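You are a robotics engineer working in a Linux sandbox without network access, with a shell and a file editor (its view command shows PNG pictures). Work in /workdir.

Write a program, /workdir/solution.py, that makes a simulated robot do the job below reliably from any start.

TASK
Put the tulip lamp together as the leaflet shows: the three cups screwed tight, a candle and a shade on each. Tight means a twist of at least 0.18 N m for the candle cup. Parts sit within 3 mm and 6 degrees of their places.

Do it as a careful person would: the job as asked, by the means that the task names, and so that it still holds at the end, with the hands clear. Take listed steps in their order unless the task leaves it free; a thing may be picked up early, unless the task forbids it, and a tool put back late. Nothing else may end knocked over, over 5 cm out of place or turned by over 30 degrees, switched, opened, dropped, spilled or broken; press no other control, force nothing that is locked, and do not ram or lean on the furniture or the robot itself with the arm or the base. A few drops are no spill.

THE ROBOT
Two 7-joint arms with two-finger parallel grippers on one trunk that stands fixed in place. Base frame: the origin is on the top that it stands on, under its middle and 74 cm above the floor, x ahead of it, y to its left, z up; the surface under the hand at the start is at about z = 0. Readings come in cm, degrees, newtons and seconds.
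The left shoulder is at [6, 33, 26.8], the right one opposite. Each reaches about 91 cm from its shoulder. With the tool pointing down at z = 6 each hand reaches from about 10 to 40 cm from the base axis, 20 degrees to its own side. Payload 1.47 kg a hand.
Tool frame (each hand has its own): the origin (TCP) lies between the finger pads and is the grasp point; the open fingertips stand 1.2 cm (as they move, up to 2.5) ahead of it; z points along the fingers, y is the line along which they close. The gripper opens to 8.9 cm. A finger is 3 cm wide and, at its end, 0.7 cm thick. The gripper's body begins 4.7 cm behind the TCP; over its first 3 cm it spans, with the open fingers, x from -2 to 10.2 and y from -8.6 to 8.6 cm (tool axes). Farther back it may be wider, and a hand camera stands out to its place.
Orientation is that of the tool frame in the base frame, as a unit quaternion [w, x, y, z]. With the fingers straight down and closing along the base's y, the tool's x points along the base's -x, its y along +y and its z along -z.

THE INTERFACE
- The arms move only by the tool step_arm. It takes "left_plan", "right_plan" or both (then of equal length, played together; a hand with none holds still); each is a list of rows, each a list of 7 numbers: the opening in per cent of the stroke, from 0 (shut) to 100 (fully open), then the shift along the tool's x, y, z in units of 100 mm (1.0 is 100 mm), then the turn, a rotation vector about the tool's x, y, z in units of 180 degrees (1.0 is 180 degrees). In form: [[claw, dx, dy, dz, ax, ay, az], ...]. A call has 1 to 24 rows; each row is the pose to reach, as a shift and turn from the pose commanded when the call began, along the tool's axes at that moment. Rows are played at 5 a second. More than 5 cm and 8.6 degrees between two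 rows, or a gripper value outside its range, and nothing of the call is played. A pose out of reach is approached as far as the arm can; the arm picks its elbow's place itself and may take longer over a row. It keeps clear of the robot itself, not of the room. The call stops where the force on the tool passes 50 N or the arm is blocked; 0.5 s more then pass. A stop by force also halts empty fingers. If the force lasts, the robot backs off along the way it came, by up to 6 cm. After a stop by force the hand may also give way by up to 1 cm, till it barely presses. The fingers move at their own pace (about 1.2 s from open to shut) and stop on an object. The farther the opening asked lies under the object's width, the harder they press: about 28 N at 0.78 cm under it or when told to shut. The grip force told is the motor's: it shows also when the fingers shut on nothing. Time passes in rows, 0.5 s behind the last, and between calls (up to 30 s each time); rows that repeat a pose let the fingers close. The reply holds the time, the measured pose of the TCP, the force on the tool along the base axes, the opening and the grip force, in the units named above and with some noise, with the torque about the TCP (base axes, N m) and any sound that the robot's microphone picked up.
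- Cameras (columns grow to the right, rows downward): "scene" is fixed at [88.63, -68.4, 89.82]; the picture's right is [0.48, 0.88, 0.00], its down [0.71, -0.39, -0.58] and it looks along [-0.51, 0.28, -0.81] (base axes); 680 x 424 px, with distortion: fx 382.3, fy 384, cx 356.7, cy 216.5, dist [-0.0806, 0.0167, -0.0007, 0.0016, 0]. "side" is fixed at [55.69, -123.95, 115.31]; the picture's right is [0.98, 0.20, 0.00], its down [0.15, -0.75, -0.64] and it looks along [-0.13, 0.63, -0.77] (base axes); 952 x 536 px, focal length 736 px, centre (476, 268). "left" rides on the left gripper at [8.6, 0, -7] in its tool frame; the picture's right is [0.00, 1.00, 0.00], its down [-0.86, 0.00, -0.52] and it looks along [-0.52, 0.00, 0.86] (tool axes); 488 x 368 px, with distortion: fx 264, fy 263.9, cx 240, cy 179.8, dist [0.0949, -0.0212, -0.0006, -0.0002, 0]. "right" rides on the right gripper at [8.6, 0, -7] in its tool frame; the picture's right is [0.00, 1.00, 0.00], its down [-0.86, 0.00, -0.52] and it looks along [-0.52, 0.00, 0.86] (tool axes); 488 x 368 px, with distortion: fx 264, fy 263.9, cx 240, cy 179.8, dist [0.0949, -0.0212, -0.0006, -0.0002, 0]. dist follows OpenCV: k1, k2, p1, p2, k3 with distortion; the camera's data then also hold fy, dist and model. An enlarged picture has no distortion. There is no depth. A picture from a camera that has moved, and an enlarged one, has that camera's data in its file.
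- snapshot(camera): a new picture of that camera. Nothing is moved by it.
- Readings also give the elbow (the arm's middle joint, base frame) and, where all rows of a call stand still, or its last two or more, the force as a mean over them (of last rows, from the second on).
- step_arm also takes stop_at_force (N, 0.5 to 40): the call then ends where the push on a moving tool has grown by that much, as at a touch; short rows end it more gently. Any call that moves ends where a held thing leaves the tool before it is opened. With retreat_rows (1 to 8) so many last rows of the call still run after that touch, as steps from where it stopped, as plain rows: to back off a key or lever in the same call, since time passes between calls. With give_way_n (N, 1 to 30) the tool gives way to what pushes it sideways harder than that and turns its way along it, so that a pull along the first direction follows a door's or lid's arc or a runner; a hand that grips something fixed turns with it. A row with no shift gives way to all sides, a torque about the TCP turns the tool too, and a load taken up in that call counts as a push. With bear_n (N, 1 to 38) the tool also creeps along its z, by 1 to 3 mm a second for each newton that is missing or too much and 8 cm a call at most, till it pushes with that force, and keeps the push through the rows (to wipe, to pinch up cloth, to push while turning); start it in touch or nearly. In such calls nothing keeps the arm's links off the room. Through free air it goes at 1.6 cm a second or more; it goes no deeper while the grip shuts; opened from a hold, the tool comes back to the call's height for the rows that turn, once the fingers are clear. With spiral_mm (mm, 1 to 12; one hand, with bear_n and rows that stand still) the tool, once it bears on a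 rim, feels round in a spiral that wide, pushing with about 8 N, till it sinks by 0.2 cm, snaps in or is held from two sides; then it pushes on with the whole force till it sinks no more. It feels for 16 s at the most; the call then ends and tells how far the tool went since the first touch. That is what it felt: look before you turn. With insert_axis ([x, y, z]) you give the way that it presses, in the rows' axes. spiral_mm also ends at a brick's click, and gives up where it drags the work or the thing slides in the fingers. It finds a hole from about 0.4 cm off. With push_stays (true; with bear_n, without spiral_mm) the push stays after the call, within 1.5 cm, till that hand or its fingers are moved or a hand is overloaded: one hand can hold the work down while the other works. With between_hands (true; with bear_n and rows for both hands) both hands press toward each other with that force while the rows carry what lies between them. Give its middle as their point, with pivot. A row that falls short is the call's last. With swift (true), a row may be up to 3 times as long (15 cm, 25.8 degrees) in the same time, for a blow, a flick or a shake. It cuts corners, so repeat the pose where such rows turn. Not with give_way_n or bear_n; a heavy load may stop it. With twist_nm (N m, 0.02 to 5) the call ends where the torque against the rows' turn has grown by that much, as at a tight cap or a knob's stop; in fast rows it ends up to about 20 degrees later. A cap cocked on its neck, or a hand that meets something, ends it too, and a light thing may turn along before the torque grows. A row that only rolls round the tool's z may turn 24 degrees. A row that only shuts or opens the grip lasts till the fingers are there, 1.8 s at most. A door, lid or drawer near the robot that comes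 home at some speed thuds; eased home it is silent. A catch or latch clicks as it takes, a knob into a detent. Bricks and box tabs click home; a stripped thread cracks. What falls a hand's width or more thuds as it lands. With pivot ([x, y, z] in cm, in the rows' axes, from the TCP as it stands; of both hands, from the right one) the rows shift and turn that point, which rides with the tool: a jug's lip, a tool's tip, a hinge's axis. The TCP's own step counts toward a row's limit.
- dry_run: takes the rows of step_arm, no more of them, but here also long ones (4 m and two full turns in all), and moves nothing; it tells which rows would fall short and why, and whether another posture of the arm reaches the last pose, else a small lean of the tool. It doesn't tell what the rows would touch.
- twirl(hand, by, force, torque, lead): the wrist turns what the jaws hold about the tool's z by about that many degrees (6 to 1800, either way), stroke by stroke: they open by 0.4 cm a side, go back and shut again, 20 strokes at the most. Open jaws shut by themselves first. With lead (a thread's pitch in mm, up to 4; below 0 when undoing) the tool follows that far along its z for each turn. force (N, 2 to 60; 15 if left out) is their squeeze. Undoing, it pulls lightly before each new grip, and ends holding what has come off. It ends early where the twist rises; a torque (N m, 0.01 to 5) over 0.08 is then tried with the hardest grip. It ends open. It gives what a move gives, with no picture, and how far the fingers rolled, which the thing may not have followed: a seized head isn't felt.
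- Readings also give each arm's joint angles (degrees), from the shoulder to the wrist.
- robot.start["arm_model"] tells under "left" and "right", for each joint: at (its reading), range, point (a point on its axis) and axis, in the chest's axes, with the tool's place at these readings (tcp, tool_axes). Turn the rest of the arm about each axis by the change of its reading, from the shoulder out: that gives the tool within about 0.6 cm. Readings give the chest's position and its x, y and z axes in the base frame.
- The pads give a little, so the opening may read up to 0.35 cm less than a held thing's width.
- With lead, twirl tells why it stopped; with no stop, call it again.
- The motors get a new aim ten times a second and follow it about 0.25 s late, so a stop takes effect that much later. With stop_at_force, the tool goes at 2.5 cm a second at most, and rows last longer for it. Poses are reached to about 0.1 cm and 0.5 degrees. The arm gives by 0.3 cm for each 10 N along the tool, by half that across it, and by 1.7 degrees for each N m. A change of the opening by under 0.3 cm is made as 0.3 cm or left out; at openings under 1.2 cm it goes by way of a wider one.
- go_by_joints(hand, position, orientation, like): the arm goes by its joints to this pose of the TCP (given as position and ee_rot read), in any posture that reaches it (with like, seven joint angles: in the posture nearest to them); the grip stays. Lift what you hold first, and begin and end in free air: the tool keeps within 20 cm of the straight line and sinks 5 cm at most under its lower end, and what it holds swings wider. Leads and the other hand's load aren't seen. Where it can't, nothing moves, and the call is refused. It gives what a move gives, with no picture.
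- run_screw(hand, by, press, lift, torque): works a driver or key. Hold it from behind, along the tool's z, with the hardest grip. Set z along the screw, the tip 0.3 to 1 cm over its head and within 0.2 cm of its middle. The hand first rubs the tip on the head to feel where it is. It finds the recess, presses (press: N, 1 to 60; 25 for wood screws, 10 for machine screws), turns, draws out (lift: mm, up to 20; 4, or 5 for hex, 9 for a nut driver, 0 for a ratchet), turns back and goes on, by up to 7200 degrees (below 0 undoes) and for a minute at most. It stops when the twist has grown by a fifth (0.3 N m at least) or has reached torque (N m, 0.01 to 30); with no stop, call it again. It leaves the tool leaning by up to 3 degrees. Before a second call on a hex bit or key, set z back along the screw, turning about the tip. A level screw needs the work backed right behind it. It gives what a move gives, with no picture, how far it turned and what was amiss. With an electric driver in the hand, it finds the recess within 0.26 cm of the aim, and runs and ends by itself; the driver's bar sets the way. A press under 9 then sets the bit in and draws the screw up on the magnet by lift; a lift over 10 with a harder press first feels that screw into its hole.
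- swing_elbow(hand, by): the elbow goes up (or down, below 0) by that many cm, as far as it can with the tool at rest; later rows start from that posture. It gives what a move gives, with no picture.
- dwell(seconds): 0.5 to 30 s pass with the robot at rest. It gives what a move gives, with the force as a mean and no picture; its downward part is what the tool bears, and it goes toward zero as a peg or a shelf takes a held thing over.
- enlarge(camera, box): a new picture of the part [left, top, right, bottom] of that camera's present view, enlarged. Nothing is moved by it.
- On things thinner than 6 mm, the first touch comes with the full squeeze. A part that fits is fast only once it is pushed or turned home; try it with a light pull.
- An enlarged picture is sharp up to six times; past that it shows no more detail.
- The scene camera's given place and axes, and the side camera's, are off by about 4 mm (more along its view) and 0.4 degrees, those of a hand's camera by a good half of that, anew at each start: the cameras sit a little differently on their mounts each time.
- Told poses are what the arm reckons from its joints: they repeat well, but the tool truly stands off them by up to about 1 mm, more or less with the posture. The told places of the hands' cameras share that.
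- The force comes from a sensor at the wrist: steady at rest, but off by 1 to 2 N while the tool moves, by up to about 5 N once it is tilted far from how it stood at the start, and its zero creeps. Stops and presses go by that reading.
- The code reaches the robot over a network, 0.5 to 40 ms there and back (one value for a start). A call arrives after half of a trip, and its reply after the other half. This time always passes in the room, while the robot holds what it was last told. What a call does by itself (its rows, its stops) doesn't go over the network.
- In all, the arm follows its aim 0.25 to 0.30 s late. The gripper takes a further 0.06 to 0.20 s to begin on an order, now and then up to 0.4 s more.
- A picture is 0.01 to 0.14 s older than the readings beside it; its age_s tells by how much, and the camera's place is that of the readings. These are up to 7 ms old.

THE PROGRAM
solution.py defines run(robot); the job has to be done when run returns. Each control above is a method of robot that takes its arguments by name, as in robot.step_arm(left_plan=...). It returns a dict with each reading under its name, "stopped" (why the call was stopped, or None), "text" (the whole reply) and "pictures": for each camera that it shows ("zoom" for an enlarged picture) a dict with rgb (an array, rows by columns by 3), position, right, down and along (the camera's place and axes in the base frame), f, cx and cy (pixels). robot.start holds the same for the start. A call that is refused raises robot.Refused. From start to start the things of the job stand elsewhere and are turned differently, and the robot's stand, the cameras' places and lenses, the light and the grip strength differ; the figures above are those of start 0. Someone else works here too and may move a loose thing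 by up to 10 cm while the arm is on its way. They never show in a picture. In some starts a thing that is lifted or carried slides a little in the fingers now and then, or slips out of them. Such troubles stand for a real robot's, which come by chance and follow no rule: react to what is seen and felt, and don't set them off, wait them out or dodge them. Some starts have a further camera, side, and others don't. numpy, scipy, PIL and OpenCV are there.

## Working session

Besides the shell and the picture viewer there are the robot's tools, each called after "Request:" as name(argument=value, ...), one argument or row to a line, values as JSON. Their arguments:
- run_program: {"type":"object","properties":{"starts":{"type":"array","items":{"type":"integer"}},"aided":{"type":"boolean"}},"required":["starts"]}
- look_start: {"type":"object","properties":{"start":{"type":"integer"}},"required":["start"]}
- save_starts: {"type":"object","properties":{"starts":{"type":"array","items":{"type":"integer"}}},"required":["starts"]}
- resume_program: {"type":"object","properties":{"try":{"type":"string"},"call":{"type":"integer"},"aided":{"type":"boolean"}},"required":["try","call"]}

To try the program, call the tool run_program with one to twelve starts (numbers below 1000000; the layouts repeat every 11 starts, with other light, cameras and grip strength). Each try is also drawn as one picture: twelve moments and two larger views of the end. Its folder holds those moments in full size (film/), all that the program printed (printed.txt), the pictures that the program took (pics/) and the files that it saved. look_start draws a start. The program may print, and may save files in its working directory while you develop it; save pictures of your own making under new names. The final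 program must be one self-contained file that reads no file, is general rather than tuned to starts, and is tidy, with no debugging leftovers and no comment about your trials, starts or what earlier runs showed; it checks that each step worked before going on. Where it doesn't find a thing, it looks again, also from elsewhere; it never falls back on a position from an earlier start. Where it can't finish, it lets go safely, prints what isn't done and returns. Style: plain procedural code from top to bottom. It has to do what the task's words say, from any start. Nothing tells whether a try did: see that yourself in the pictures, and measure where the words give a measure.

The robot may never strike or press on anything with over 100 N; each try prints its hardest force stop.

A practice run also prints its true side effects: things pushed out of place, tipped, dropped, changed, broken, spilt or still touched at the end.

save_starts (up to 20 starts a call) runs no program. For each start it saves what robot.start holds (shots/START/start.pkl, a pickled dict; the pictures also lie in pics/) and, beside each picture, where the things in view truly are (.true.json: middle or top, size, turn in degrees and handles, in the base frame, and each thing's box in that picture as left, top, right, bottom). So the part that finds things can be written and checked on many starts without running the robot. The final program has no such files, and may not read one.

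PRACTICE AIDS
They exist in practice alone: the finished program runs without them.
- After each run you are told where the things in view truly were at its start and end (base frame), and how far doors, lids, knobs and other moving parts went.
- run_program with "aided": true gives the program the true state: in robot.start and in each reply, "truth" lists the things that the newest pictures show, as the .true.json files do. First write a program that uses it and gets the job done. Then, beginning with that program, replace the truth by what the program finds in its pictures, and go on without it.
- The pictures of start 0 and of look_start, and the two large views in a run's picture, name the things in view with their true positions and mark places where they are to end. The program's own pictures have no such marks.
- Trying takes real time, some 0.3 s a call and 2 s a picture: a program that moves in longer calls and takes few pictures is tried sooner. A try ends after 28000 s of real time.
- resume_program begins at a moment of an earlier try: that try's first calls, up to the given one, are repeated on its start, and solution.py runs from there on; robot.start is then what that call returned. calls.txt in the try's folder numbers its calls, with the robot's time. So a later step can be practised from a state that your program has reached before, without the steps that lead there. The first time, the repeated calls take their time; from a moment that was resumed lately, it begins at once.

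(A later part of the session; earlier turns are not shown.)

```bash
cd /workdir; cat src/e_motion.py dev/t_survey.py; ls runs/011_start0 runs/011_start0/pics
```

```text
# ---------------------------------------------------------------- the arms

STROKE = 8.89
TRAVEL_MARGIN = 2.0


def call(name, **arguments):
    """Runs a control that moves, and keeps its readings."""
    world["reading"] = getattr(world["robot"], name)(**arguments)
    return world["reading"]


def read(name, hand=None):
    return np.array(world["reading"][f"{hand or world['hand']}_{name}"], float)


def tool_pose(hand=None):
    return read("position", hand), Rotation.from_quat(np.roll(read("ee_rot", hand), -1)).as_matrix()


def arm_base(hand=None):
    return (np.array(world["model"][hand or world["hand"]]["point"][0]) + world["chest"]) * [1, 1, 0]


def forward(hand, q):
    """For rows of joint angles: the tool's pose, and a point and the axis of each joint."""
    model = world["model"][hand]
    q = np.atleast_2d(q)
    R, shift = np.tile(np.eye(3), (len(q), 1, 1)), np.tile(world["chest"], (len(q), 1))
    points, axes = [], []
    for i in range(7):
        axis, point = unit(np.array(model["axis"][i])), np.array(model["point"][i])
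        points.append(R @ point + shift)
        axes.append(R @ axis)
        R = R @ Rotation.from_rotvec(np.radians(q[:, i:i + 1] - model["at"][i]) * axis).as_matrix()
        shift = points[-1] - R @ point
    return R @ model["tcp"] + shift, R @ np.array(model["tool_axes"]).T, np.stack(points, 1), np.stack(axes, 1)


def postures(hand, p, R):
    """Joint angles with the elbow upright for these poses, and whether each is within the joints' ranges."""
    model = world["model"][hand]
    p, R = np.atleast_2d(p), R.reshape(-1, 3, 3)
    sense = np.sign(model["axis"][0][2])
    bearing = azimuth(p - 25 * R[:, :, 2] - arm_base(hand))
    q = np.tile([0.0, -15, 0, 120, 0, 70, 0], (len(p), 1))
    q[:, 0] = sense * bearing
    q[:, 6] = wrap(sense * (bearing - azimuth(np.cross(R[:, :, 1], -Z))))
    free = [0, 1, 3, 4, 5, 6]
    for _ in range(25):
        at, axes_now, points, axes = forward(hand, q)
        error = np.hstack([p - at, 20 * Rotation.from_matrix(R @ axes_now.transpose(0, 2, 1)).as_rotvec()])
        J = np.concatenate([np.cross(axes, at[:, None] - points), 20 * axes], 2)[:, free]
        step = np.degrees(np.linalg.solve(J @ J.transpose(0, 2, 1) + np.eye(6), J @ error[:, :, None])[:, :, 0])
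        q[:, free] += step * np.minimum(1, 20 / (np.abs(step).max(1, keepdims=True) + 1e-9))
    q[:, 6] = wrap(q[:, 6])
    low, high = np.array(model["range"]).T
    inside = ((q > low + 3) & (q < high - 3)).all(1) & (q[:, 3] > 35) & (q[:, 5] > 3)
    return q, inside & (np.linalg.norm(error, axis=1) < 0.1)


def hand_balls(opening):
    """Balls (x, y, z, radius) that cover the hand, in the tool frame; the first twelve are the fingers."""
    y, tip = opening / 2, fingertip(opening)
    balls = [(x, s * (y + 0.45), tip - 0.5, 0.65) for s in (-1, 1) for x in (-1, 1)]
    balls += [(x, s * (y + 0.7), tip - z, 0.95) for s in (-1, 1) for x in (-0.7, 0.7) for z in (1.7, 3.2)]
    for s in (-1, 1):
        balls += [(0, s * (y + 1.0), tip - 4.8, 1.5), (0, s * (y + 2.8), tip - 6.5, 1.7),
                  (0, s * (y + 2.8), tip - 8.2, 1.7), (0, s * 3, -7, 2.7), (0, s * 2, -10.5, 3.5)]
    balls += [(0, 0, -7, 2.7), (-4, 0, -9.6, 2.7), (8.9, 0, -7.9, 2.9), (5.5, 0, -10.5, 1.6)]
    balls += [(0, 0, -z, 4.8) for z in (14, 18, 22, 25)]
    return np.array(balls)


def arm_balls(points):
    """Balls (N, 6, 4) round the wrist, the forearm and the upper arm."""
    shoulder, elbow, wrist = points[:, 0], points[:, 3], points[:, 4]
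    centres = [wrist, (2 * wrist + elbow) / 3, (wrist + 2 * elbow) / 3, elbow, (elbow + shoulder) / 2, shoulder]
    radii = np.tile([6.5, 7, 8, 9, 9, 8], (len(points), 1))
    return np.concatenate([np.stack(centres, 1), radii[:, :, None]], 2)


def body_balls(hand, q, opening):
    p, R, points, _ = forward(hand, q)
    balls = hand_balls(opening)
    placed = p[:, None] + balls[:, :3] @ R.transpose(0, 2, 1)
    placed = np.concatenate([placed, np.tile(balls[None, :, 3:], (len(p), 1, 1))], 2)
    return np.concatenate([placed, arm_balls(points)], 1)


def part_balls(kind):
    """Balls (x, y, z, radius) that cover a part, in its own frame."""
    if kind == "branch":
        return np.array([(x, 0, 1.7, 2.3) for x in np.linspace(-8.5, 8.5, 7)])
    radius, height = radius_of(kind), height_of(kind)
    if height < radius:
        return np.array([(*(heading(a)[:2] * (radius - 0.8)), height / 2, 1.1) for a in range(0, 360, 40)])
    return np.array([(0, 0, z, radius * 1.1) for z in np.linspace(radius * 0.6, height - radius * 0.6, 5)])


def room_things():
    return world["fixtures"] + world["furniture"] + world["lamp"] + world["loose"]


def clearance(hand, q, opening, held=None, ignore=None):
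    """For rows of joint angles: the least distance of the arm, and of what it holds, from everything else."""
    balls = body_balls(hand, q, opening)
    gaps = [(balls[:, 12:, 2] - balls[:, 12:, 3]).min(1)]
    if held:
        p, R, _, _ = forward(hand, q)
        own = part_balls(held["kind"])
        placed = p[:, None] + (own[:, :3] @ held["R"].T + held["p"]) @ R.transpose(0, 2, 1)
        balls = np.concatenate([np.concatenate([placed, np.tile(own[None, :, 3:], (len(p), 1, 1))], 2), balls], 1)
    moving = balls[:, :-2]
    for solid in solids_of([t for t in room_things() if t is not ignore], BULK):
        gaps.append((distance_to(solid, moving[..., :3]) - moving[..., 3]).min(1))
    other = "left" if hand == "right" else "right"
    others = body_balls(other, read("joint angles", other), STROKE)[0, 12:]
    apart = np.linalg.norm(moving[:, :, None, :3] - others[:, :3], axis=-1) - moving[:, :, None, 3] - others[:, 3]
    gaps.append(apart.min((1, 2)) - 1)
    if world["wall"]:
        normal, offset = world["wall"]
        gaps.append((offset - moving[..., :3] @ normal - moving[..., 3]).min(1))
    return np.min(gaps, 0)


def rows_to(p, R, step=4.0, hand=None):
    """Rows for a straight move from where the tool is; the last ones are shorter."""
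    hand = hand or world["hand"]
    start, axes = tool_pose(hand)
    shift, rotation = (p - start) @ axes, Rotation.from_matrix(axes.T @ R).as_rotvec()
    count = int(np.clip(np.ceil(max(np.linalg.norm(shift) / step, np.linalg.norm(rotation) / 0.12)), 1, 24))
    return [[world["claw"][hand]] + [float(v) for v in np.r_[shift / 10, rotation / np.pi] * (i + 1) / count]
            for i in range(count)]


def go(p, R=None, step=4.0, hand=None, **options):
    """A straight move; returns why it stopped, if it did."""
    hand = hand or world["hand"]
    R = tool_pose(hand)[1] if R is None else R
    return call("step_arm", **{hand + "_plan": rows_to(p, R, step, hand)}, **options)["stopped"]


def set_opening(width):
    world["claw"][world["hand"]] = float(np.clip(100 * width / STROKE, 0, 100))
    call("step_arm", **{world["hand"] + "_plan": [[world["claw"][world["hand"]], 0, 0, 0, 0, 0, 0]]})


def raised_postures(hand, q, height):
    """Postures at this height, with the tool upright, over or near where q has the tool."""
    p, R, _, _ = forward(hand, q)
    base = arm_base(hand)
    reach = np.clip(level_distance(p[0], base), 20, 58)
    spots = [base + r * heading(azimuth(p[0] - base)) + height * Z for r in (reach, (reach + 38) / 2)]
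    raised, inside = postures(hand, np.array(spots), np.array([tool_down(azimuth(p[0] - base))] * 2))
    raised[:, 6] = q[6]
    return list(raised[inside])


def path_samples(route):
    pieces = [np.linspace(a, b, int(np.abs(b - a).max() / 3) + 3) for a, b in zip(route, route[1:])]
    return np.vstack(pieces)


def find_route(hand, goal):
    """Postures from the present one to goal whose way is clear, or None."""
    start, opening = read("joint angles", hand), float(read("opening", hand))
    held = world["held"] if hand == world["hand"] else None
    ends = np.array([start, goal])
    end_points, end_gaps = forward(hand, ends)[0], clearance(hand, ends, opening, held)
    routes = [[start, goal]]
    for height in (22, 30, 38, 45):
        ups, downs = raised_postures(hand, start, height), raised_postures(hand, goal, height)
        routes += [[start, via, goal] for via in ups + downs] + [[start, a, b, goal] for a in ups for b in downs]
    for route in routes:
        q = path_samples(route)
        from_ends = np.linalg.norm(forward(hand, q)[0][:, None] - end_points, axis=2)
        needed = np.minimum(TRAVEL_MARGIN, (end_gaps - 0.4 + 0.2 * from_ends).min(1))
        if (clearance(hand, q, opening, held) >= needed).all():
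            return route
    return None


def travel(p, R, hand=None):
    """Takes the tool to this pose by a clear way; returns whether it got there."""
    hand = hand or world["hand"]
    goal, inside = postures(hand, p, R)
    route = find_route(hand, goal[0]) if inside[0] else None
    if route is None:
        return False
    longest = 35 if world["held"] else 70
    hops = []
    for a, b in zip(route, route[1:]):
        count = int(np.abs((b - a) * [1, 1, 1, 1, 0.5, 1, 0.4]).max() / longest) + 1
        hops += list(np.linspace(a, b, count + 1)[1:])
    for i, q in enumerate(hops):
        at, axes = (p, R) if i == len(hops) - 1 else (value[0] for value in forward(hand, q)[:2])
        try:
            reply = call("go_by_joints", hand=hand, position=at.tolist(), like=q.tolist(),
                         orientation=np.roll(Rotation.from_matrix(axes).as_quat(), 1).tolist())
        except world["robot"].Refused as refusal:
            note("the arm refused a move:", refusal)
            return False
        if reply["stopped"]:
            note("a move was stopped:", reply["stopped"])
            return False
    return True


def note(*words):
    print(f"{world['reading']['time']:7.1f} s ", *words)


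def polar_pose(hand, bearing, reach, height, lean):
    bearing *= 1 if hand == "left" else -1
    return arm_base(hand) + reach * heading(bearing) + height * Z, tool_down(bearing, lean)
def run(robot):
    import json
    start = robot.start
    world.update(robot=robot, reading=start, model=start["arm_model"], chest=np.array(start["chest position"]),
                 claw=dict(left=100.0, right=100.0), held=None, wall=None, furniture=[], lamp=[], loose=[])
    hand = world["hand"] = "left" if start["left_position"][1] + start["right_position"][1] > 0 else "right"
    idle = "left" if hand == "right" else "right"
    world["fixtures"] = [thing("trunk", [0, 0, 0])] + [thing("column", arm_base(h)) for h in ("left", "right")]
    for h in (idle, hand):
        p, R = tool_pose(h); go(p * [1, 1, 0] + 37 * Z, R, hand=h)
    print(travel(*polar_pose(idle, 0, 16, 42, 0), hand=idle))
    truth = {}
    def keep(r):
        t = r.get("truth") or []
        for x in (t["things"] if isinstance(t, dict) else t): truth[str((x["name"], x["centre"]))] = x
    for v in [(22, 58, 34, 35), (-12, 56, 34, 30), (25, 27, 34, 12), (-30, 27, 34, 12), (-65, 46, 34, 25), (-80, 26, 34, 12), (-125, 20, 36, 0)]:
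        ok = travel(*polar_pose(hand, *v))
        if not ok: print(v, ok)
        call("dwell", seconds=0.5)
        keep(robot.snapshot(camera=hand))
        for b in ([0,0,264,200],[224,0,488,200],[0,150,264,350],[224,150,488,350]): keep(robot.enlarge(camera=hand, box=b))
    json.dump(list(truth.values()), open("truth.json", "w"))
runs/011_start0:
calls.txt
film
film.png
pics
printed.txt
solution.py
truth.json

runs/011_start0/pics:
000_left.json
000_left.png
000_right.json
000_right.png
000_scene.json
000_scene.png
000_side.json
000_side.png
008_right.json
008_right.png
009_zoom.json
009_zoom.png
010_zoom.json
010_zoom.png
011_zoom.json
011_zoom.png
012_zoom.json
012_zoom.png
016_right.json
016_right.png
017_zoom.json
017_zoom.png
018_zoom.json
018_zoom.png
019_zoom.json
019_zoom.png
020_zoom.json
020_zoom.png
023_right.json
023_right.png
024_zoom.json
024_zoom.png
025_zoom.json
025_zoom.png
026_zoom.json
026_zoom.png
027_zoom.json
027_zoom.png
031_right.json
031_right.png
032_zoom.json
032_zoom.png
033_zoom.json
033_zoom.png
034_zoom.json
034_zoom.png
035_zoom.json
035_zoom.png
038_right.json
038_right.png
039_zoom.json
039_zoom.png
040_zoom.json
040_zoom.png
041_zoom.json
041_zoom.png
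042_zoom.json
042_zoom.png
046_right.json
046_right.png
047_zoom.json
047_zoom.png
048_zoom.json
048_zoom.png
049_zoom.json
049_zoom.png
050_zoom.json
050_zoom.png
052_right.json
052_right.png
053_zoom.json
053_zoom.png
054_zoom.json
054_zoom.png
055_zoom.json
055_zoom.png
056_zoom.json
056_zoom.png
```

```bash
cd /workdir; cat dev/mont.py; for s in 0 4 7; do python dev/mont.py pics/sv$s.png 3 runs/011_start$s/pics/0[0-9][1-9]_left.png runs/011_start$s/pics/0[0-9][1-9]_right.png runs/011_start$s/pics/0[1-9]0_left.png runs/011_start$s/pics/0[1-9]0_right.png runs/011_start$s/pics/000_scene.png; done; ls runs/011_start4/pics | grep -v zoom | grep png;  cat runs/011_start0/pics/008_right.json; cat runs/011_start0/pics/009_zoom.json; python -c "
import json
for t in json.load(open('runs/011_start0/truth.json')): print(t)"
```

```text
import sys,cv2,numpy as np,glob
out=sys.argv[1]; cols=int(sys.argv[2]); fs=[]
for a in sys.argv[3:]: fs+=sorted(glob.glob(a))
im=[]
for f in fs:
    i=cv2.imread(f); cv2.putText(i,f.split('/')[-1][:-4],(4,16),0,0.5,(0,255,255),1); im.append(i)
H=max(i.shape[0] for i in im); W=max(i.shape[1] for i in im)
im=[cv2.copyMakeBorder(i,0,H-i.shape[0],0,W-i.shape[1],0) for i in im]
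while len(im)%cols: im.append(np.zeros_like(im[0]))
cv2.imwrite(out,np.vstack([np.hstack(im[i:i+cols]) for i in range(0,len(im),cols)]))
000_left.png
000_right.png
000_scene.png
000_side.png
007_left.png
015_left.png
022_left.png
030_left.png
037_left.png
045_left.png
051_left.png
{"position": [62.59, -55.75, 44.72], "right": [-0.3771, -0.9262, -0.0006], "down": [-0.9242, 0.3763, -0.0657], "along": [0.0611, -0.0242, -0.9978], "f": 264.0, "cx": 240.0, "cy": 179.8, "fy": 263.9, "dist": [0.0949, -0.0212, -0.0006, -0.0002, 0], "model": "radial", "age_s": 0.039}{"position": [62.59, -55.75, 44.72], "right": [-0.3771, -0.9262, -0.0006], "down": [-0.9242, 0.3764, -0.0657], "along": [0.0611, -0.0242, -0.9978], "f": 508.5, "cx": 439.1, "cy": 333.5, "age_s": 0.025}{'name': 'red stem', 'centre': [79.9, -43.1, 2.6], 'size': [4.4, 4.2, 5.2], 'yaw': -57.0, 'tilt': 0, 'foot_top_z': [0.0, 5.2]}
{'name': 'brass collar', 'centre': [13.9, -28.2, 0.6], 'size': [3.4, 3.4, 1.2], 'yaw': 6.0, 'tilt': 0, 'foot_top_z': [0.0, 1.2]}
{'name': 'brass branch', 'centre': [44.7, -21.7, 1.7], 'size': [19.6, 2.7, 3.4], 'yaw': -52.0, 'tilt': 0, 'foot_top_z': [0.0, 3.4]}
{'name': 'drip dish', 'centre': [28.2, -48.0, 0.6], 'size': [5.6, 5.3, 1.2], 'yaw': 164.0, 'tilt': 0, 'foot_top_z': [0.0, 1.2]}
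{'name': 'white candle', 'centre': [29.4, -16.7, 3.5], 'size': [1.9, 1.9, 7.0], 'yaw': 156.0, 'tilt': 0, 'foot_top_z': [0.0, 7.0]}
{'name': 'tulip shade', 'centre': [70.6, -41.3, 4.3], 'size': [5.8, 5.5, 8.5], 'yaw': -55.0, 'tilt': 0, 'foot_top_z': [0.0, 8.5]}
{'name': 'drip dish', 'centre': [24.3, -12.4, 0.6], 'size': [5.6, 5.3, 1.2], 'yaw': 72.0, 'tilt': 0, 'foot_top_z': [0.0, 1.2]}
{'name': 'white candle', 'centre': [51.0, -18.7, 3.5], 'size': [1.9, 1.9, 7.0], 'yaw': 18.0, 'tilt': 0, 'foot_top_z': [0.0, 7.0]}
{'name': 'tulip shade', 'centre': [54.0, -34.0, 4.3], 'size': [5.8, 5.5, 8.5], 'yaw': -51.0, 'tilt': 0, 'foot_top_z': [0.0, 8.5]}
{'name': 'drip dish', 'centre': [6.5, -13.6, 0.6], 'size': [5.6, 5.3, 1.2], 'yaw': 19.0, 'tilt': 0, 'foot_top_z': [0.0, 1.2]}
{'name': 'white candle', 'centre': [59.2, -27.4, 3.5], 'size': [1.9, 1.9, 7.0], 'yaw': 82.0, 'tilt': 0, 'foot_top_z': [0.0, 7.0]}
{'name': 'tulip shade', 'centre': [63.2, -54.0, 4.3], 'size': [5.8, 5.5, 8.5], 'yaw': 163.0, 'tilt': 0, 'foot_top_z': [0.0, 8.5]}
{'name': 'candle cup', 'centre': [23.8, -34.3, 1.8], 'size': [4.2, 4.2, 3.6], 'yaw': 100.0, 'tilt': 0, 'foot_top_z': [0.0, 3.6]}
{'name': 'candle cup', 'centre': [27.9, -1.9, 1.8], 'size': [4.2, 4.2, 3.6], 'yaw': 90.0, 'tilt': 0, 'foot_top_z': [0.0, 3.6]}
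{'name': 'candle cup', 'centre': [13.4, 4.0, 1.8], 'size': [4.2, 4.2, 3.6], 'yaw': -90.0, 'tilt': 0, 'foot_top_z': [0.0, 3.6]}
{'name': 'candle block', 'centre': [46.7, -44.5, 1.1], 'size': [15.0, 5.0, 2.1], 'yaw': -45.0, 'tilt': 0, 'foot_top_z': [0.0, 2.1]}
{'name': 'lamp leaflet', 'centre': [62.4, -9.3, 13.3], 'size': [42.0, 19.3, 26.5], 'yaw': -50.0, 'tilt': 0, 'foot_top_z': [0.0, 26.5]}
{'name': 'lamp foot', 'centre': [35.6, -28.1, 6.7], 'size': [12.0, 12.0, 13.4], 'yaw': -45.0, 'tilt': 0, 'foot_top_z': [0.0, 13.4]}
```

View /workdir/pics/sv0.png

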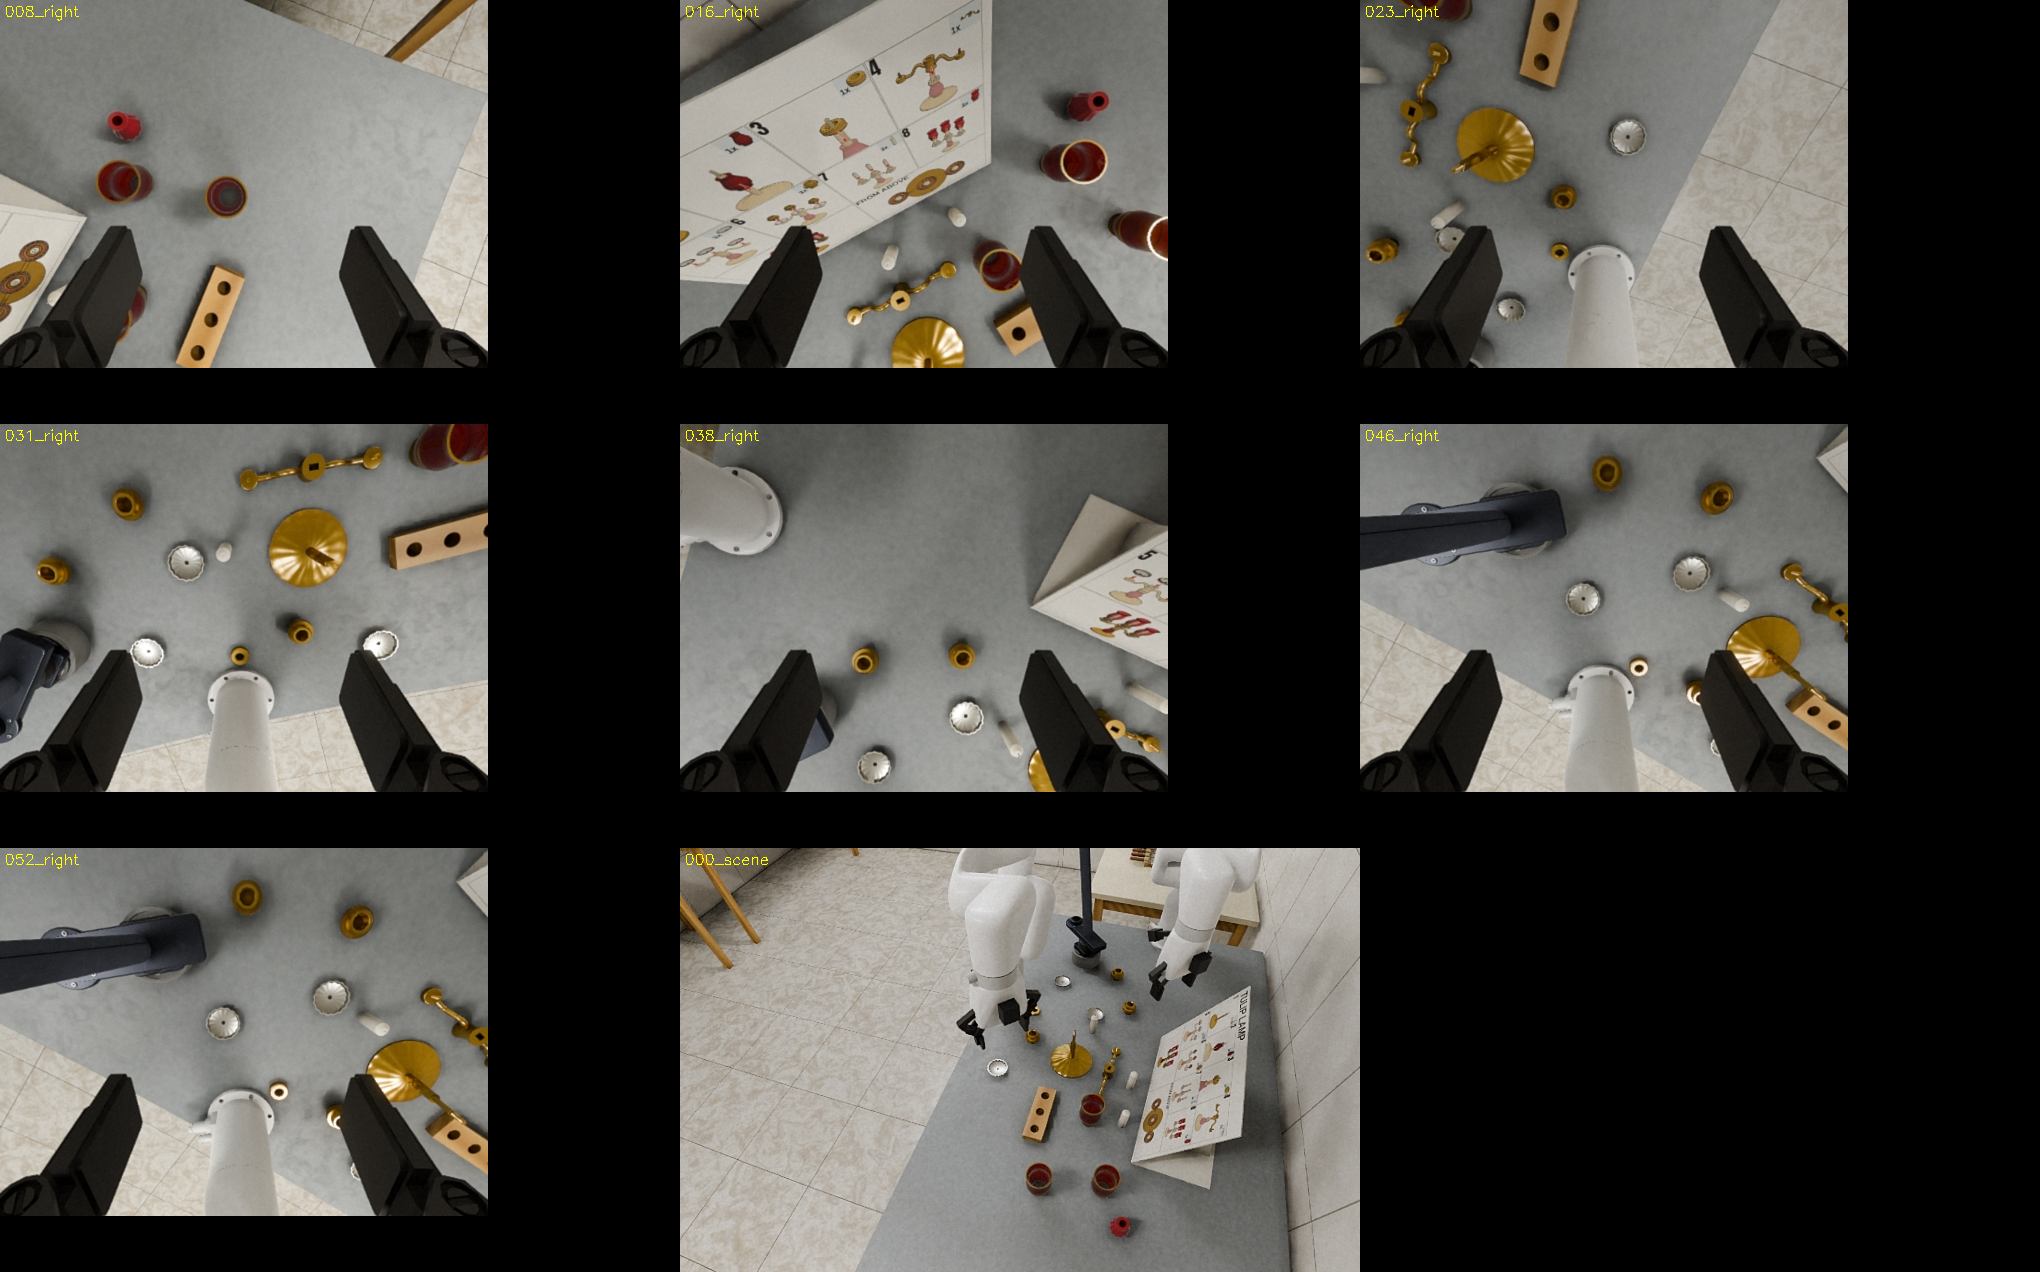

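View /workdir/pics/sv7.png

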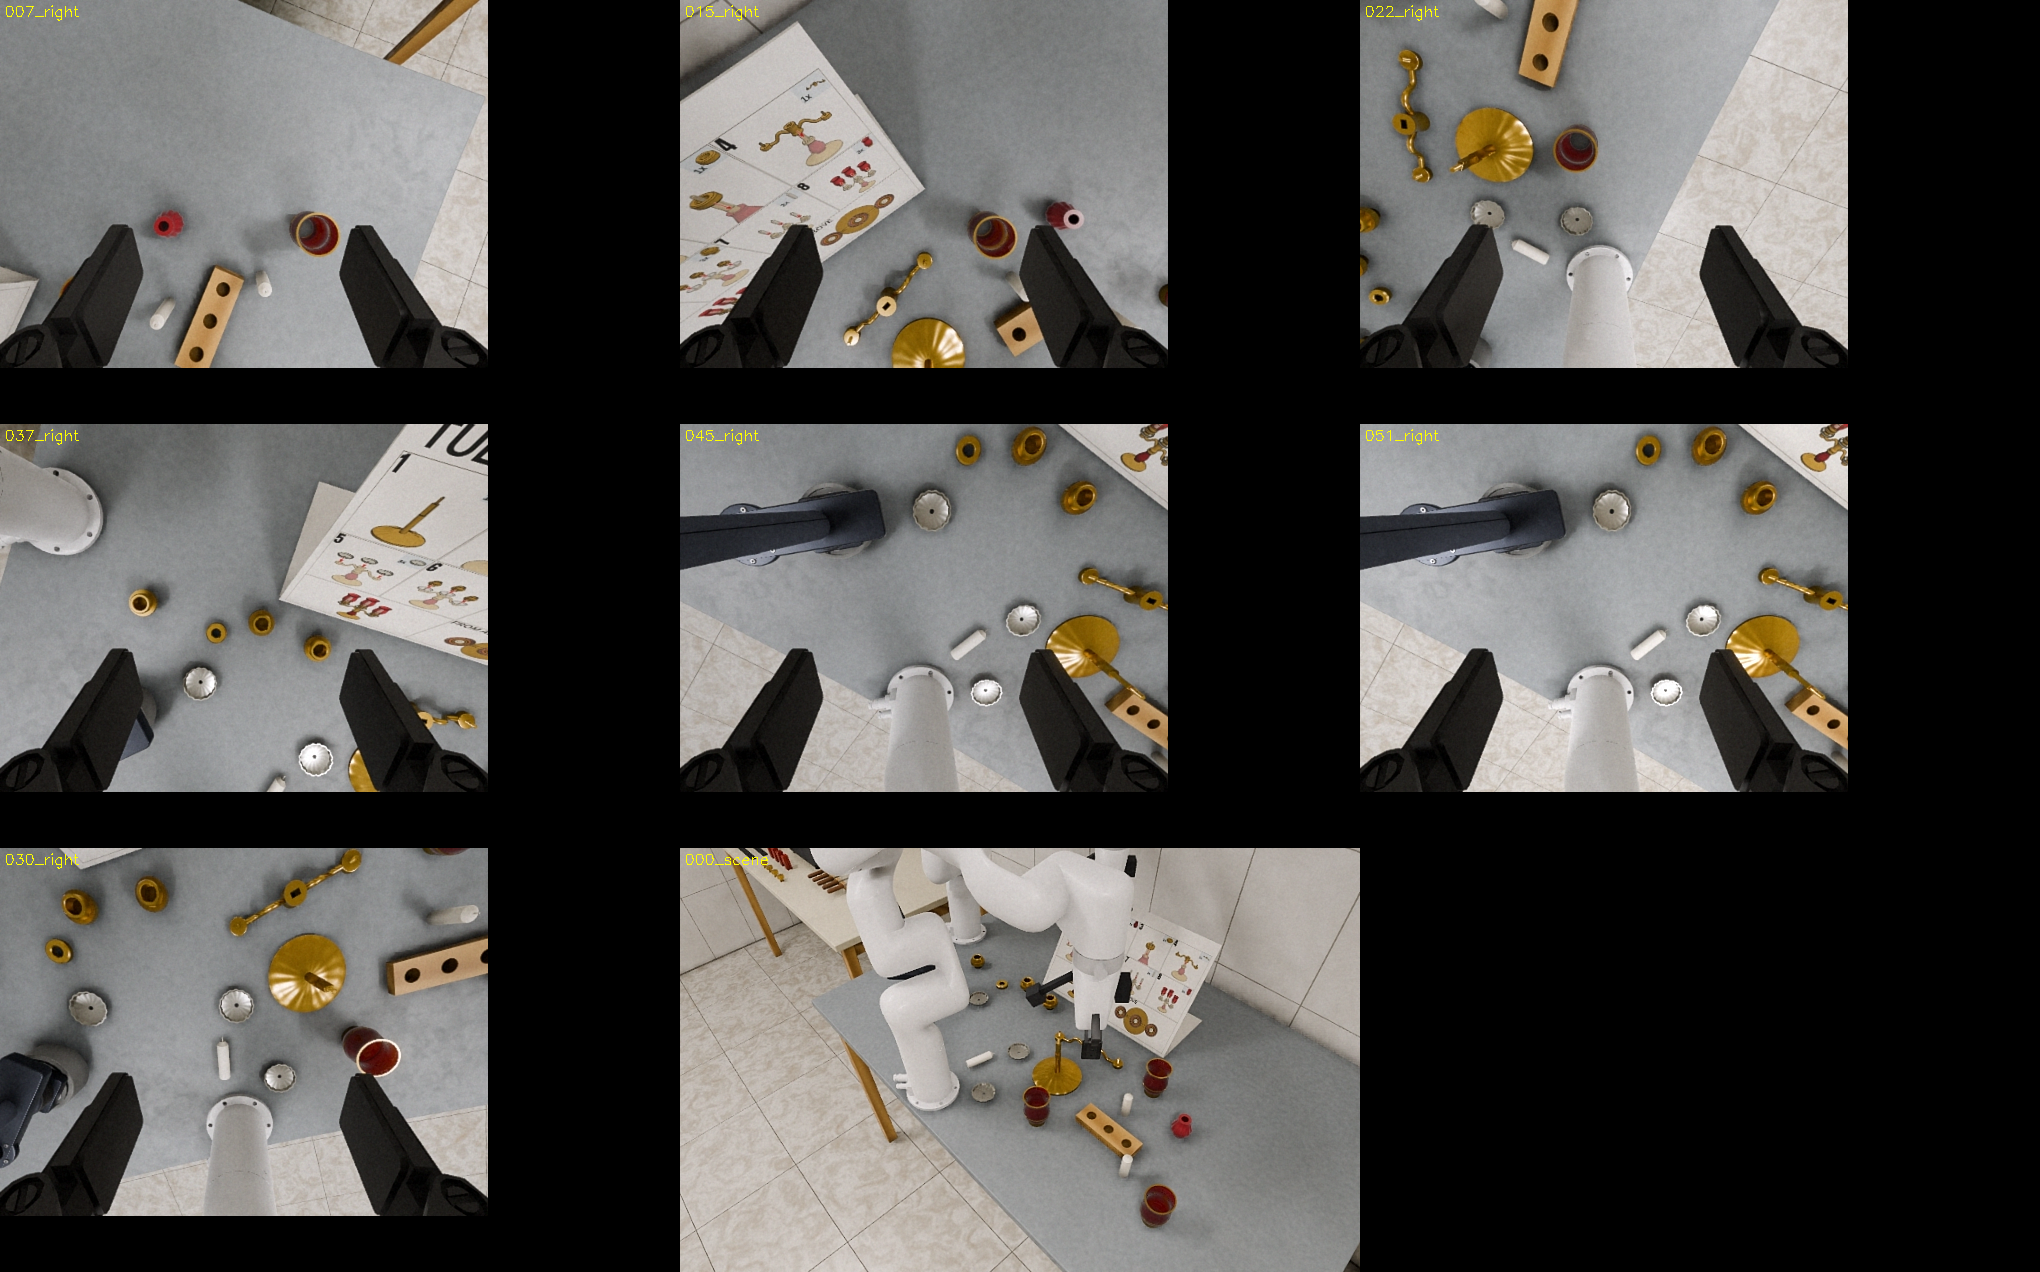

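```bash
cd /workdir; cat dev/base0.py | head -80; cat > dev/truth.py <<'E'
import json,glob,numpy as np
def truth_of(start):
    T={}
    for f in sorted(glob.glob(f'/workdir/shots/{start}/pics/*.true.json')):
        d=json.load(open(f))
        for t in (d['things'] if isinstance(d,dict) else d):
            T[(t['name'],tuple(t['centre']))]=t
    return list(T.values())
E
python - <<'E'
import sys; sys.path.insert(0,'dev')
from truth import *
for s in [0,1,2,4,5,6,7,8,9,10]:
    T=truth_of(s)
    foot=[t for t in T if t['name']=='lamp foot']
    sg=np.sign(foot[0]['centre'][1]) if foot else 0
    print(s,len(T),sg,' '.join(f"{t['name'].split()[-1][:4]}({np.hypot(t['centre'][0]-6,t['centre'][1]*sg-33):.0f},{np.degrees(np.arctan2(t['centre'][1]*sg-33,t['centre'][0]-6)):.0f})" for t in T))
    print('    ',[(t['name'][-5:],t['centre'][:2],t['yaw'],t['size']) for t in T if t['name'] in('lamp foot','candle block','lamp leaflet')])
E
```

```text
import numpy as np, cv2, time, pickle
from scipy.spatial.transform import Rotation as Rot
S={}
def rot_of(q): return Rot.from_quat([q[1],q[2],q[3],q[0]]).as_matrix()
def down(yaw, lean=0):
    # camera side (tool x) points to azimuth yaw; lean>0 swings fingers toward the camera side
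    a=np.radians(yaw); x=np.array([np.cos(a),np.sin(a),0]); z=np.array([0,0,-1.]); y=np.cross(z,x)
    return np.column_stack([x,y,z])@Rot.from_euler('y',lean,degrees=True).as_matrix()
def init(robot):
    S['r']=robot.start
    for h in ('left','right'):
        S[h]=[np.array(robot.start[h+'_position']),rot_of(robot.start[h+'_ee_rot']),100.]
def rows_to(h,p,R,claw=None,step=4.5,ang=8.,hold=0):
    p0,R0,c=S[h]; claw=c if claw is None else claw
    d=R0.T@(np.array(p)-p0); rv=Rot.from_matrix(R0.T@R).as_rotvec()
    n=max(1,int(np.ceil(max(np.linalg.norm(d)/step,np.degrees(np.linalg.norm(rv))/ang))))
    return d,rv,n,claw
def move(robot,h,p,R=None,claw=None,step=4.5,ang=8.,hold=0,**kw):
    R=S[h][1] if R is None else R
    while True:
        d,rv,n,c=rows_to(h,p,R,claw,step,ang)
        m=min(n,24-hold)
        rows=[[c,*(d*(i+1)/n/10),*(rv*(i+1)/n/np.pi)] for i in range(m)]
        rows+= [rows[-1]]*hold
        t=time.time()
        r=robot.step_arm(**{h+'_plan':[[float(v) for v in x] for x in rows]},**kw)
        S['r']=r
        p0,R0,_=S[h]
        S[h]=[p0+R0@d*m/n,R0@Rot.from_rotvec(rv*m/n).as_matrix(),c]
        err=np.array(r[h+'_position'])-S[h][0]
        if S.get('v',1): print(h,'t',r['time'],'real %.1f'%(time.time()-t),'pos',r[h+'_position'],'err',err.round(2),'F',r[h+'_wrist_force'],'open',r[h+'_opening'],r[h+'_finger_force'],'q',r[h+'_joint angles'],r['stopped'],list(r.get('pictures',{})))
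        if r['stopped'] or np.linalg.norm(err)>1:
            if S.get('v',1) or not r['stopped']: print('   ',r['stopped'],[l for l in r['text'].split(chr(10)) if 'reach' in l])
            S[h]=[np.array(r[h+'_position']),rot_of(r[h+'_ee_rot']),c]
            return r
        if m==n: return r
def project(c,P):
    P=np.atleast_2d(P)-c['position']; z=P@c['along']; x=P@c['right']/z; y=P@c['down']/z
    if 'dist' in c:
        k1,k2,p1,p2,k3=c['dist']; r2=x*x+y*y; f=1+k1*r2+k2*r2*r2+k3*r2**3
        x,y=x*f+2*p1*x*y+p2*(r2+2*x*x),y*f+p1*(r2+2*y*y)+2*p2*x*y
    return np.stack([c['f']*x+c['cx'],c.get('fy',c['f'])*y+c['cy']],-1)
def look(robot,h,P,yaw,elev,dist,span,off=0):
    # camera at azimuth yaw from P, with given elevation
    R=down(yaw,-(90-31.2-elev))
    al=R@np.array([-0.518,0,0.855]); cam=np.array(P)-al*dist
    p=cam-R@np.array([8.6,0,-7])
    print('look tcp',p.round(1))
    return p,R
def zoom(robot,h,P,span):
    c=robot.snapshot(camera=h)['pictures'][h]
    u,v=project(c,P)[0]; d=(np.array(P)-c['position'])@c['along']; w=span/d*c['f']/2
    return robot.enlarge(camera=h,box=[int(u-w*4/3),int(v-w),int(u+w*4/3),int(v+w)])['pictures']['zoom']
def tip(w): 
    s=(3.5465-(8.89-w)/2)/5.5
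    return 1.2+5.5*np.sqrt(1-s*s)-4.204
def pct(w): return float(np.clip(w/8.89*100,0,100))
def zoom(robot,h,P,span):
    if h in ('left','right'):
        c=dict(robot.start['pictures'][h]); R0=rot_of(robot.start[h+'_ee_rot']); p0=np.array(robot.start[h+'_position'])
        R=rot_of(S['r'][h+'_ee_rot'])@R0.T
        c['position']=R@(c['position']-p0)+S['r'][h+'_position']
        for k in ('right','down','along'): c[k]=R@c[k]
    else: c=robot.start['pictures'][h]
    u,v=project(c,P)[0]; d=(np.array(P)-c['position'])@c['along']; w=span/d*c['f']/2
    H,W=c['rgb'].shape[:2]
    box=[int(np.clip(a,0,b)) for a,b in zip([u-w*W/H,v-w,u+w*W/H,v+w],[W,H,W,H])]
    return robot.enlarge(camera=h,box=box)['pictures']['zoom']
0 16 0 stem(81,-24) coll(34,-77) bran(51,-40) dish(40,-56) cand(40,-55) shad(73,-27) dish(38,-61) cand(56,-36) shad(58,-35) dish(33,-89) cand(63,-32) shad(66,-30) cup(37,-62) cup(40,-56) cup(34,-77) leaf(65,-30)
     [('aflet', [62.4, -9.3], -50.0, [42.0, 19.3, 26.5])]
1 16 0 stem(54,-38) coll(33,-84) bran(54,-38) dish(39,-58) cand(40,-55) shad(60,-34) dish(36,-65) cand(70,-28) shad(70,-28) dish(34,-78) cand(68,-29) shad(50,-42) cup(33,-96) cup(33,-84) cup(42,-52) leaf(58,-34)
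     [('aflet', [54.2, -0.5], -51.0, [42.0, 19.3, 26.5])]
2 16 0 stem(33,-92) coll(59,-34) bran(45,-47) dish(52,-40) cand(47,-45) shad(39,-58) dish(36,-68) cand(44,-48) shad(35,-69) dish(79,-25) cand(33,-87) shad(42,-52) cup(52,-39) cup(66,-30) cup(51,-41) leaf(66,-30)
     [('aflet', [63.4, 10.9], -128.0, [42.0, 19.3, 26.5])]
4 16 0 stem(33,-81) coll(69,-28) bran(48,-43) dish(42,-52) cand(34,-76) shad(39,-57) dish(58,-35) cand(41,-53) shad(35,-107) dish(37,-64) cand(45,-47) shad(33,-94) cup(52,-40) cup(35,-71) cup(62,-32) leaf(56,-36)
     [('aflet', [51.8, -1.1], -138.0, [42.0, 19.3, 26.5])]
5 16 0 stem(54,-38) coll(46,-46) bran(61,-33) dish(51,-40) cand(50,-41) shad(58,-35) dish(38,-59) cand(63,-32) shad(42,-53) dish(36,-68) cand(69,-29) shad(74,-26) cup(34,-78) cup(41,-53) cup(38,-61) leaf(58,-35)
     [('aflet', [53.5, 0.0], -52.0, [42.0, 19.3, 26.5])]
6 16 0 stem(67,-29) coll(34,-73) bran(51,-40) dish(36,-65) cand(36,-65) shad(57,-36) dish(38,-60) cand(61,-33) shad(45,-47) dish(33,-82) cand(57,-35) shad(56,-36) cup(60,-34) cup(34,-78) cup(43,-51) leaf(57,-36)
     [('aflet', [51.9, 0.0], -45.0, [42.0, 19.3, 26.5])]
7 16 0 stem(66,-30) coll(36,-67) bran(50,-41) dish(38,-59) cand(35,-73) shad(41,-53) dish(34,-77) cand(54,-37) shad(62,-32) dish(35,-70) cand(56,-36) shad(58,-35) cup(43,-50) cup(33,-80) cup(39,-57) leaf(58,-35)
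     [('aflet', [53.4, -0.6], -43.0, [42.0, 19.3, 26.5])]
8 16 0 stem(65,-30) coll(49,-42) bran(42,-51) dish(37,-65) cand(46,-46) shad(77,-25) dish(35,-71) cand(39,-57) shad(53,-39) dish(33,-97) cand(60,-33) shad(55,-36) cup(33,-81) cup(34,-78) cup(34,-74) leaf(59,-34)
     [('aflet', [55.4, 0.0], -49.0, [42.0, 19.3, 26.5])]
9 16 0 stem(80,-24) coll(35,-69) bran(51,-41) dish(40,-56) cand(53,-39) shad(44,-49) dish(36,-67) cand(41,-54) shad(63,-31) dish(35,-71) cand(61,-33) shad(70,-28) cup(36,-67) cup(33,-81) cup(39,-57) leaf(62,-32)
     [('aflet', [58.8, -3.3], -56.0, [42.0, 19.3, 26.5])]
10 16 0 stem(39,-57) coll(49,-43) bran(46,-46) dish(44,-49) cand(35,-71) shad(37,-64) dish(61,-33) cand(38,-60) shad(37,-63) dish(75,-26) cand(33,-82) shad(33,-94) cup(51,-40) cup(65,-31) cup(54,-38) leaf(65,-30)
     [('aflet', [62.1, 6.2], -121.0, [42.0, 19.3, 26.5])]
```

```bash
cd /workdir; python - <<'E'
import sys,pickle; sys.path.insert(0,'dev')
from truth import *
import cv2
S=6
tiles=[]
for s in [0,1,2,4,5,6,7,8,9,10]:
    T=truth_of(s)
    st=pickle.load(open(f'shots/{s}/start.pkl','rb'))
    sg=1 if st['left_position'][1]+st['right_position'][1]>0 else -1
    print(s,len(T),sg,' '.join(f"{t['name'].split()[-1][:4]}({np.hypot(t['centre'][0]-6,t['centre'][1]*sg-33):.0f},{np.degrees(np.arctan2(t['centre'][1]*sg-33,t['centre'][0]-6)):.0f})" for t in T), list(st['pictures']))
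    im=np.full((400,400,3),255,np.uint8)
    f=lambda x,y:(int(40+x*4),int(300-y*4))
    cv2.circle(im,f(6,33),25,(0,0,0),1); cv2.circle(im,f(0,0),22,(0,0,0),1)
    cv2.circle(im,f(6,33),88,(200,200,200),1); cv2.circle(im,f(6,33),288,(200,200,200),1)
    for t in T:
        n=t['name'].split()[-1]; x,y=t['centre'][0],t['centre'][1]*sg
        col=dict(stem=(255,0,255),collar=(0,128,0),branch=(0,160,200),dish=(128,128,128),candle=(255,128,0),shade=(0,0,200),cup=(0,160,200),leaflet=(0,0,0))[n]
        if n in('branch','leaflet') or t['tilt']>20:
            yaw=t['yaw']*sg
            b=cv2.boxPoints((f(x,y),(t['size'][0]*4,t['size'][1]*4),-yaw)); cv2.polylines(im,[b.astype(np.int32)],True,col,1)
        else: cv2.circle(im,f(x,y),int(t['size'][0]*2),col,-1)
    cv2.putText(im,f'{s} {sg}',(5,20),0,0.7,(0,0,0),2)
    tiles.append(im)
cv2.imwrite('pics/layouts.png',np.vstack([np.hstack(tiles[:5]),np.hstack(tiles[5:])]))
E
```

```text
0 16 -1 stem(75,8) coll(9,-31) bran(40,-16) dish(27,34) cand(29,-35) shad(65,7) dish(28,-48) cand(47,-18) shad(48,1) dish(19,-89) cand(53,-6) shad(61,20) cup(18,4) cup(38,-55) cup(38,-79) leaf(61,-23) ['scene', 'right', 'left', 'side']
1 16 -1 stem(42,-0) coll(20,-79) bran(44,-17) dish(26,-38) cand(25,25) shad(50,7) dish(34,-63) cand(62,-9) shad(62,10) dish(27,-74) cand(65,23) shad(44,32) cup(14,-104) cup(37,-85) cup(38,-47) leaf(58,-34) ['scene', 'right', 'left', 'side']
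2 16 1 stem(15,-94) coll(49,4) bran(34,27) dish(46,32) cand(36,-22) shad(30,-47) dish(13,7) cand(35,-34) shad(32,-67) dish(72,3) cand(25,-87) shad(42,-52) cup(43,-19) cup(61,21) cup(39,5) leaf(62,-21) ['scene', 'right', 'left', 'side']
4 16 1 stem(35,-81) coll(62,10) bran(40,-28) dish(30,31) cand(42,-79) shad(39,-57) dish(48,-9) cand(55,-63) shad(16,-130) dish(16,-0) cand(31,-5) shad(43,-93) cup(40,2) cup(13,-29) cup(56,18) leaf(57,-37) ['scene', 'right', 'left', 'side']
5 16 -1 stem(53,36) coll(40,-37) bran(51,-3) dish(43,-23) cand(45,32) shad(48,7) dish(20,7) cand(61,30) shad(27,23) dish(38,-70) cand(66,24) shad(68,14) cup(27,-75) cup(32,-39) cup(22,-35) leaf(58,-35) ['scene', 'right', 'left', 'side']
6 16 -1 stem(59,2) coll(24,-66) bran(41,-20) dish(36,-64) cand(16,17) shad(57,36) dish(24,-37) cand(58,27) shad(34,27) dish(13,-69) cand(52,27) shad(46,3) cup(50,-4) cup(36,-79) cup(41,-49) leaf(57,-36) ['scene', 'right', 'left', 'side']
7 16 -1 stem(58,11) coll(41,-71) bran(40,-20) dish(23,-31) cand(14,-42) shad(26,18) dish(33,-77) cand(48,26) shad(52,-1) dish(12,6) cand(45,8) shad(57,33) cup(41,-47) cup(49,-83) cup(43,-61) leaf(57,-34) ['scene', 'right', 'left', 'side']
8 16 -1 stem(56,0) coll(42,-30) bran(28,19) dish(21,-43) cand(36,-27) shad(70,1) dish(47,-76) cand(29,-41) shad(44,-19) dish(15,-106) cand(56,27) shad(45,-5) cup(35,-81) cup(10,-48) cup(28,-70) leaf(59,-34) ['scene', 'right', 'left', 'side']
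9 16 -1 stem(74,8) coll(54,-76) bran(40,-17) dish(34,-49) cand(41,4) shad(31,21) dish(15,-20) cand(24,9) shad(62,30) dish(37,-73) cand(51,-7) shad(62,5) cup(16,25) cup(26,-78) cup(26,-35) leaf(61,-29) ['scene', 'right', 'left', 'side']
10 16 1 stem(47,-63) coll(42,30) bran(37,-28) dish(33,30) cand(13,-30) shad(18,24) dish(56,24) cand(31,-52) shad(36,-62) dish(69,13) cand(11,-63) shad(23,-95) cup(41,16) cup(57,11) cup(42,4) leaf(62,-26) ['scene', 'right', 'left', 'side']
```

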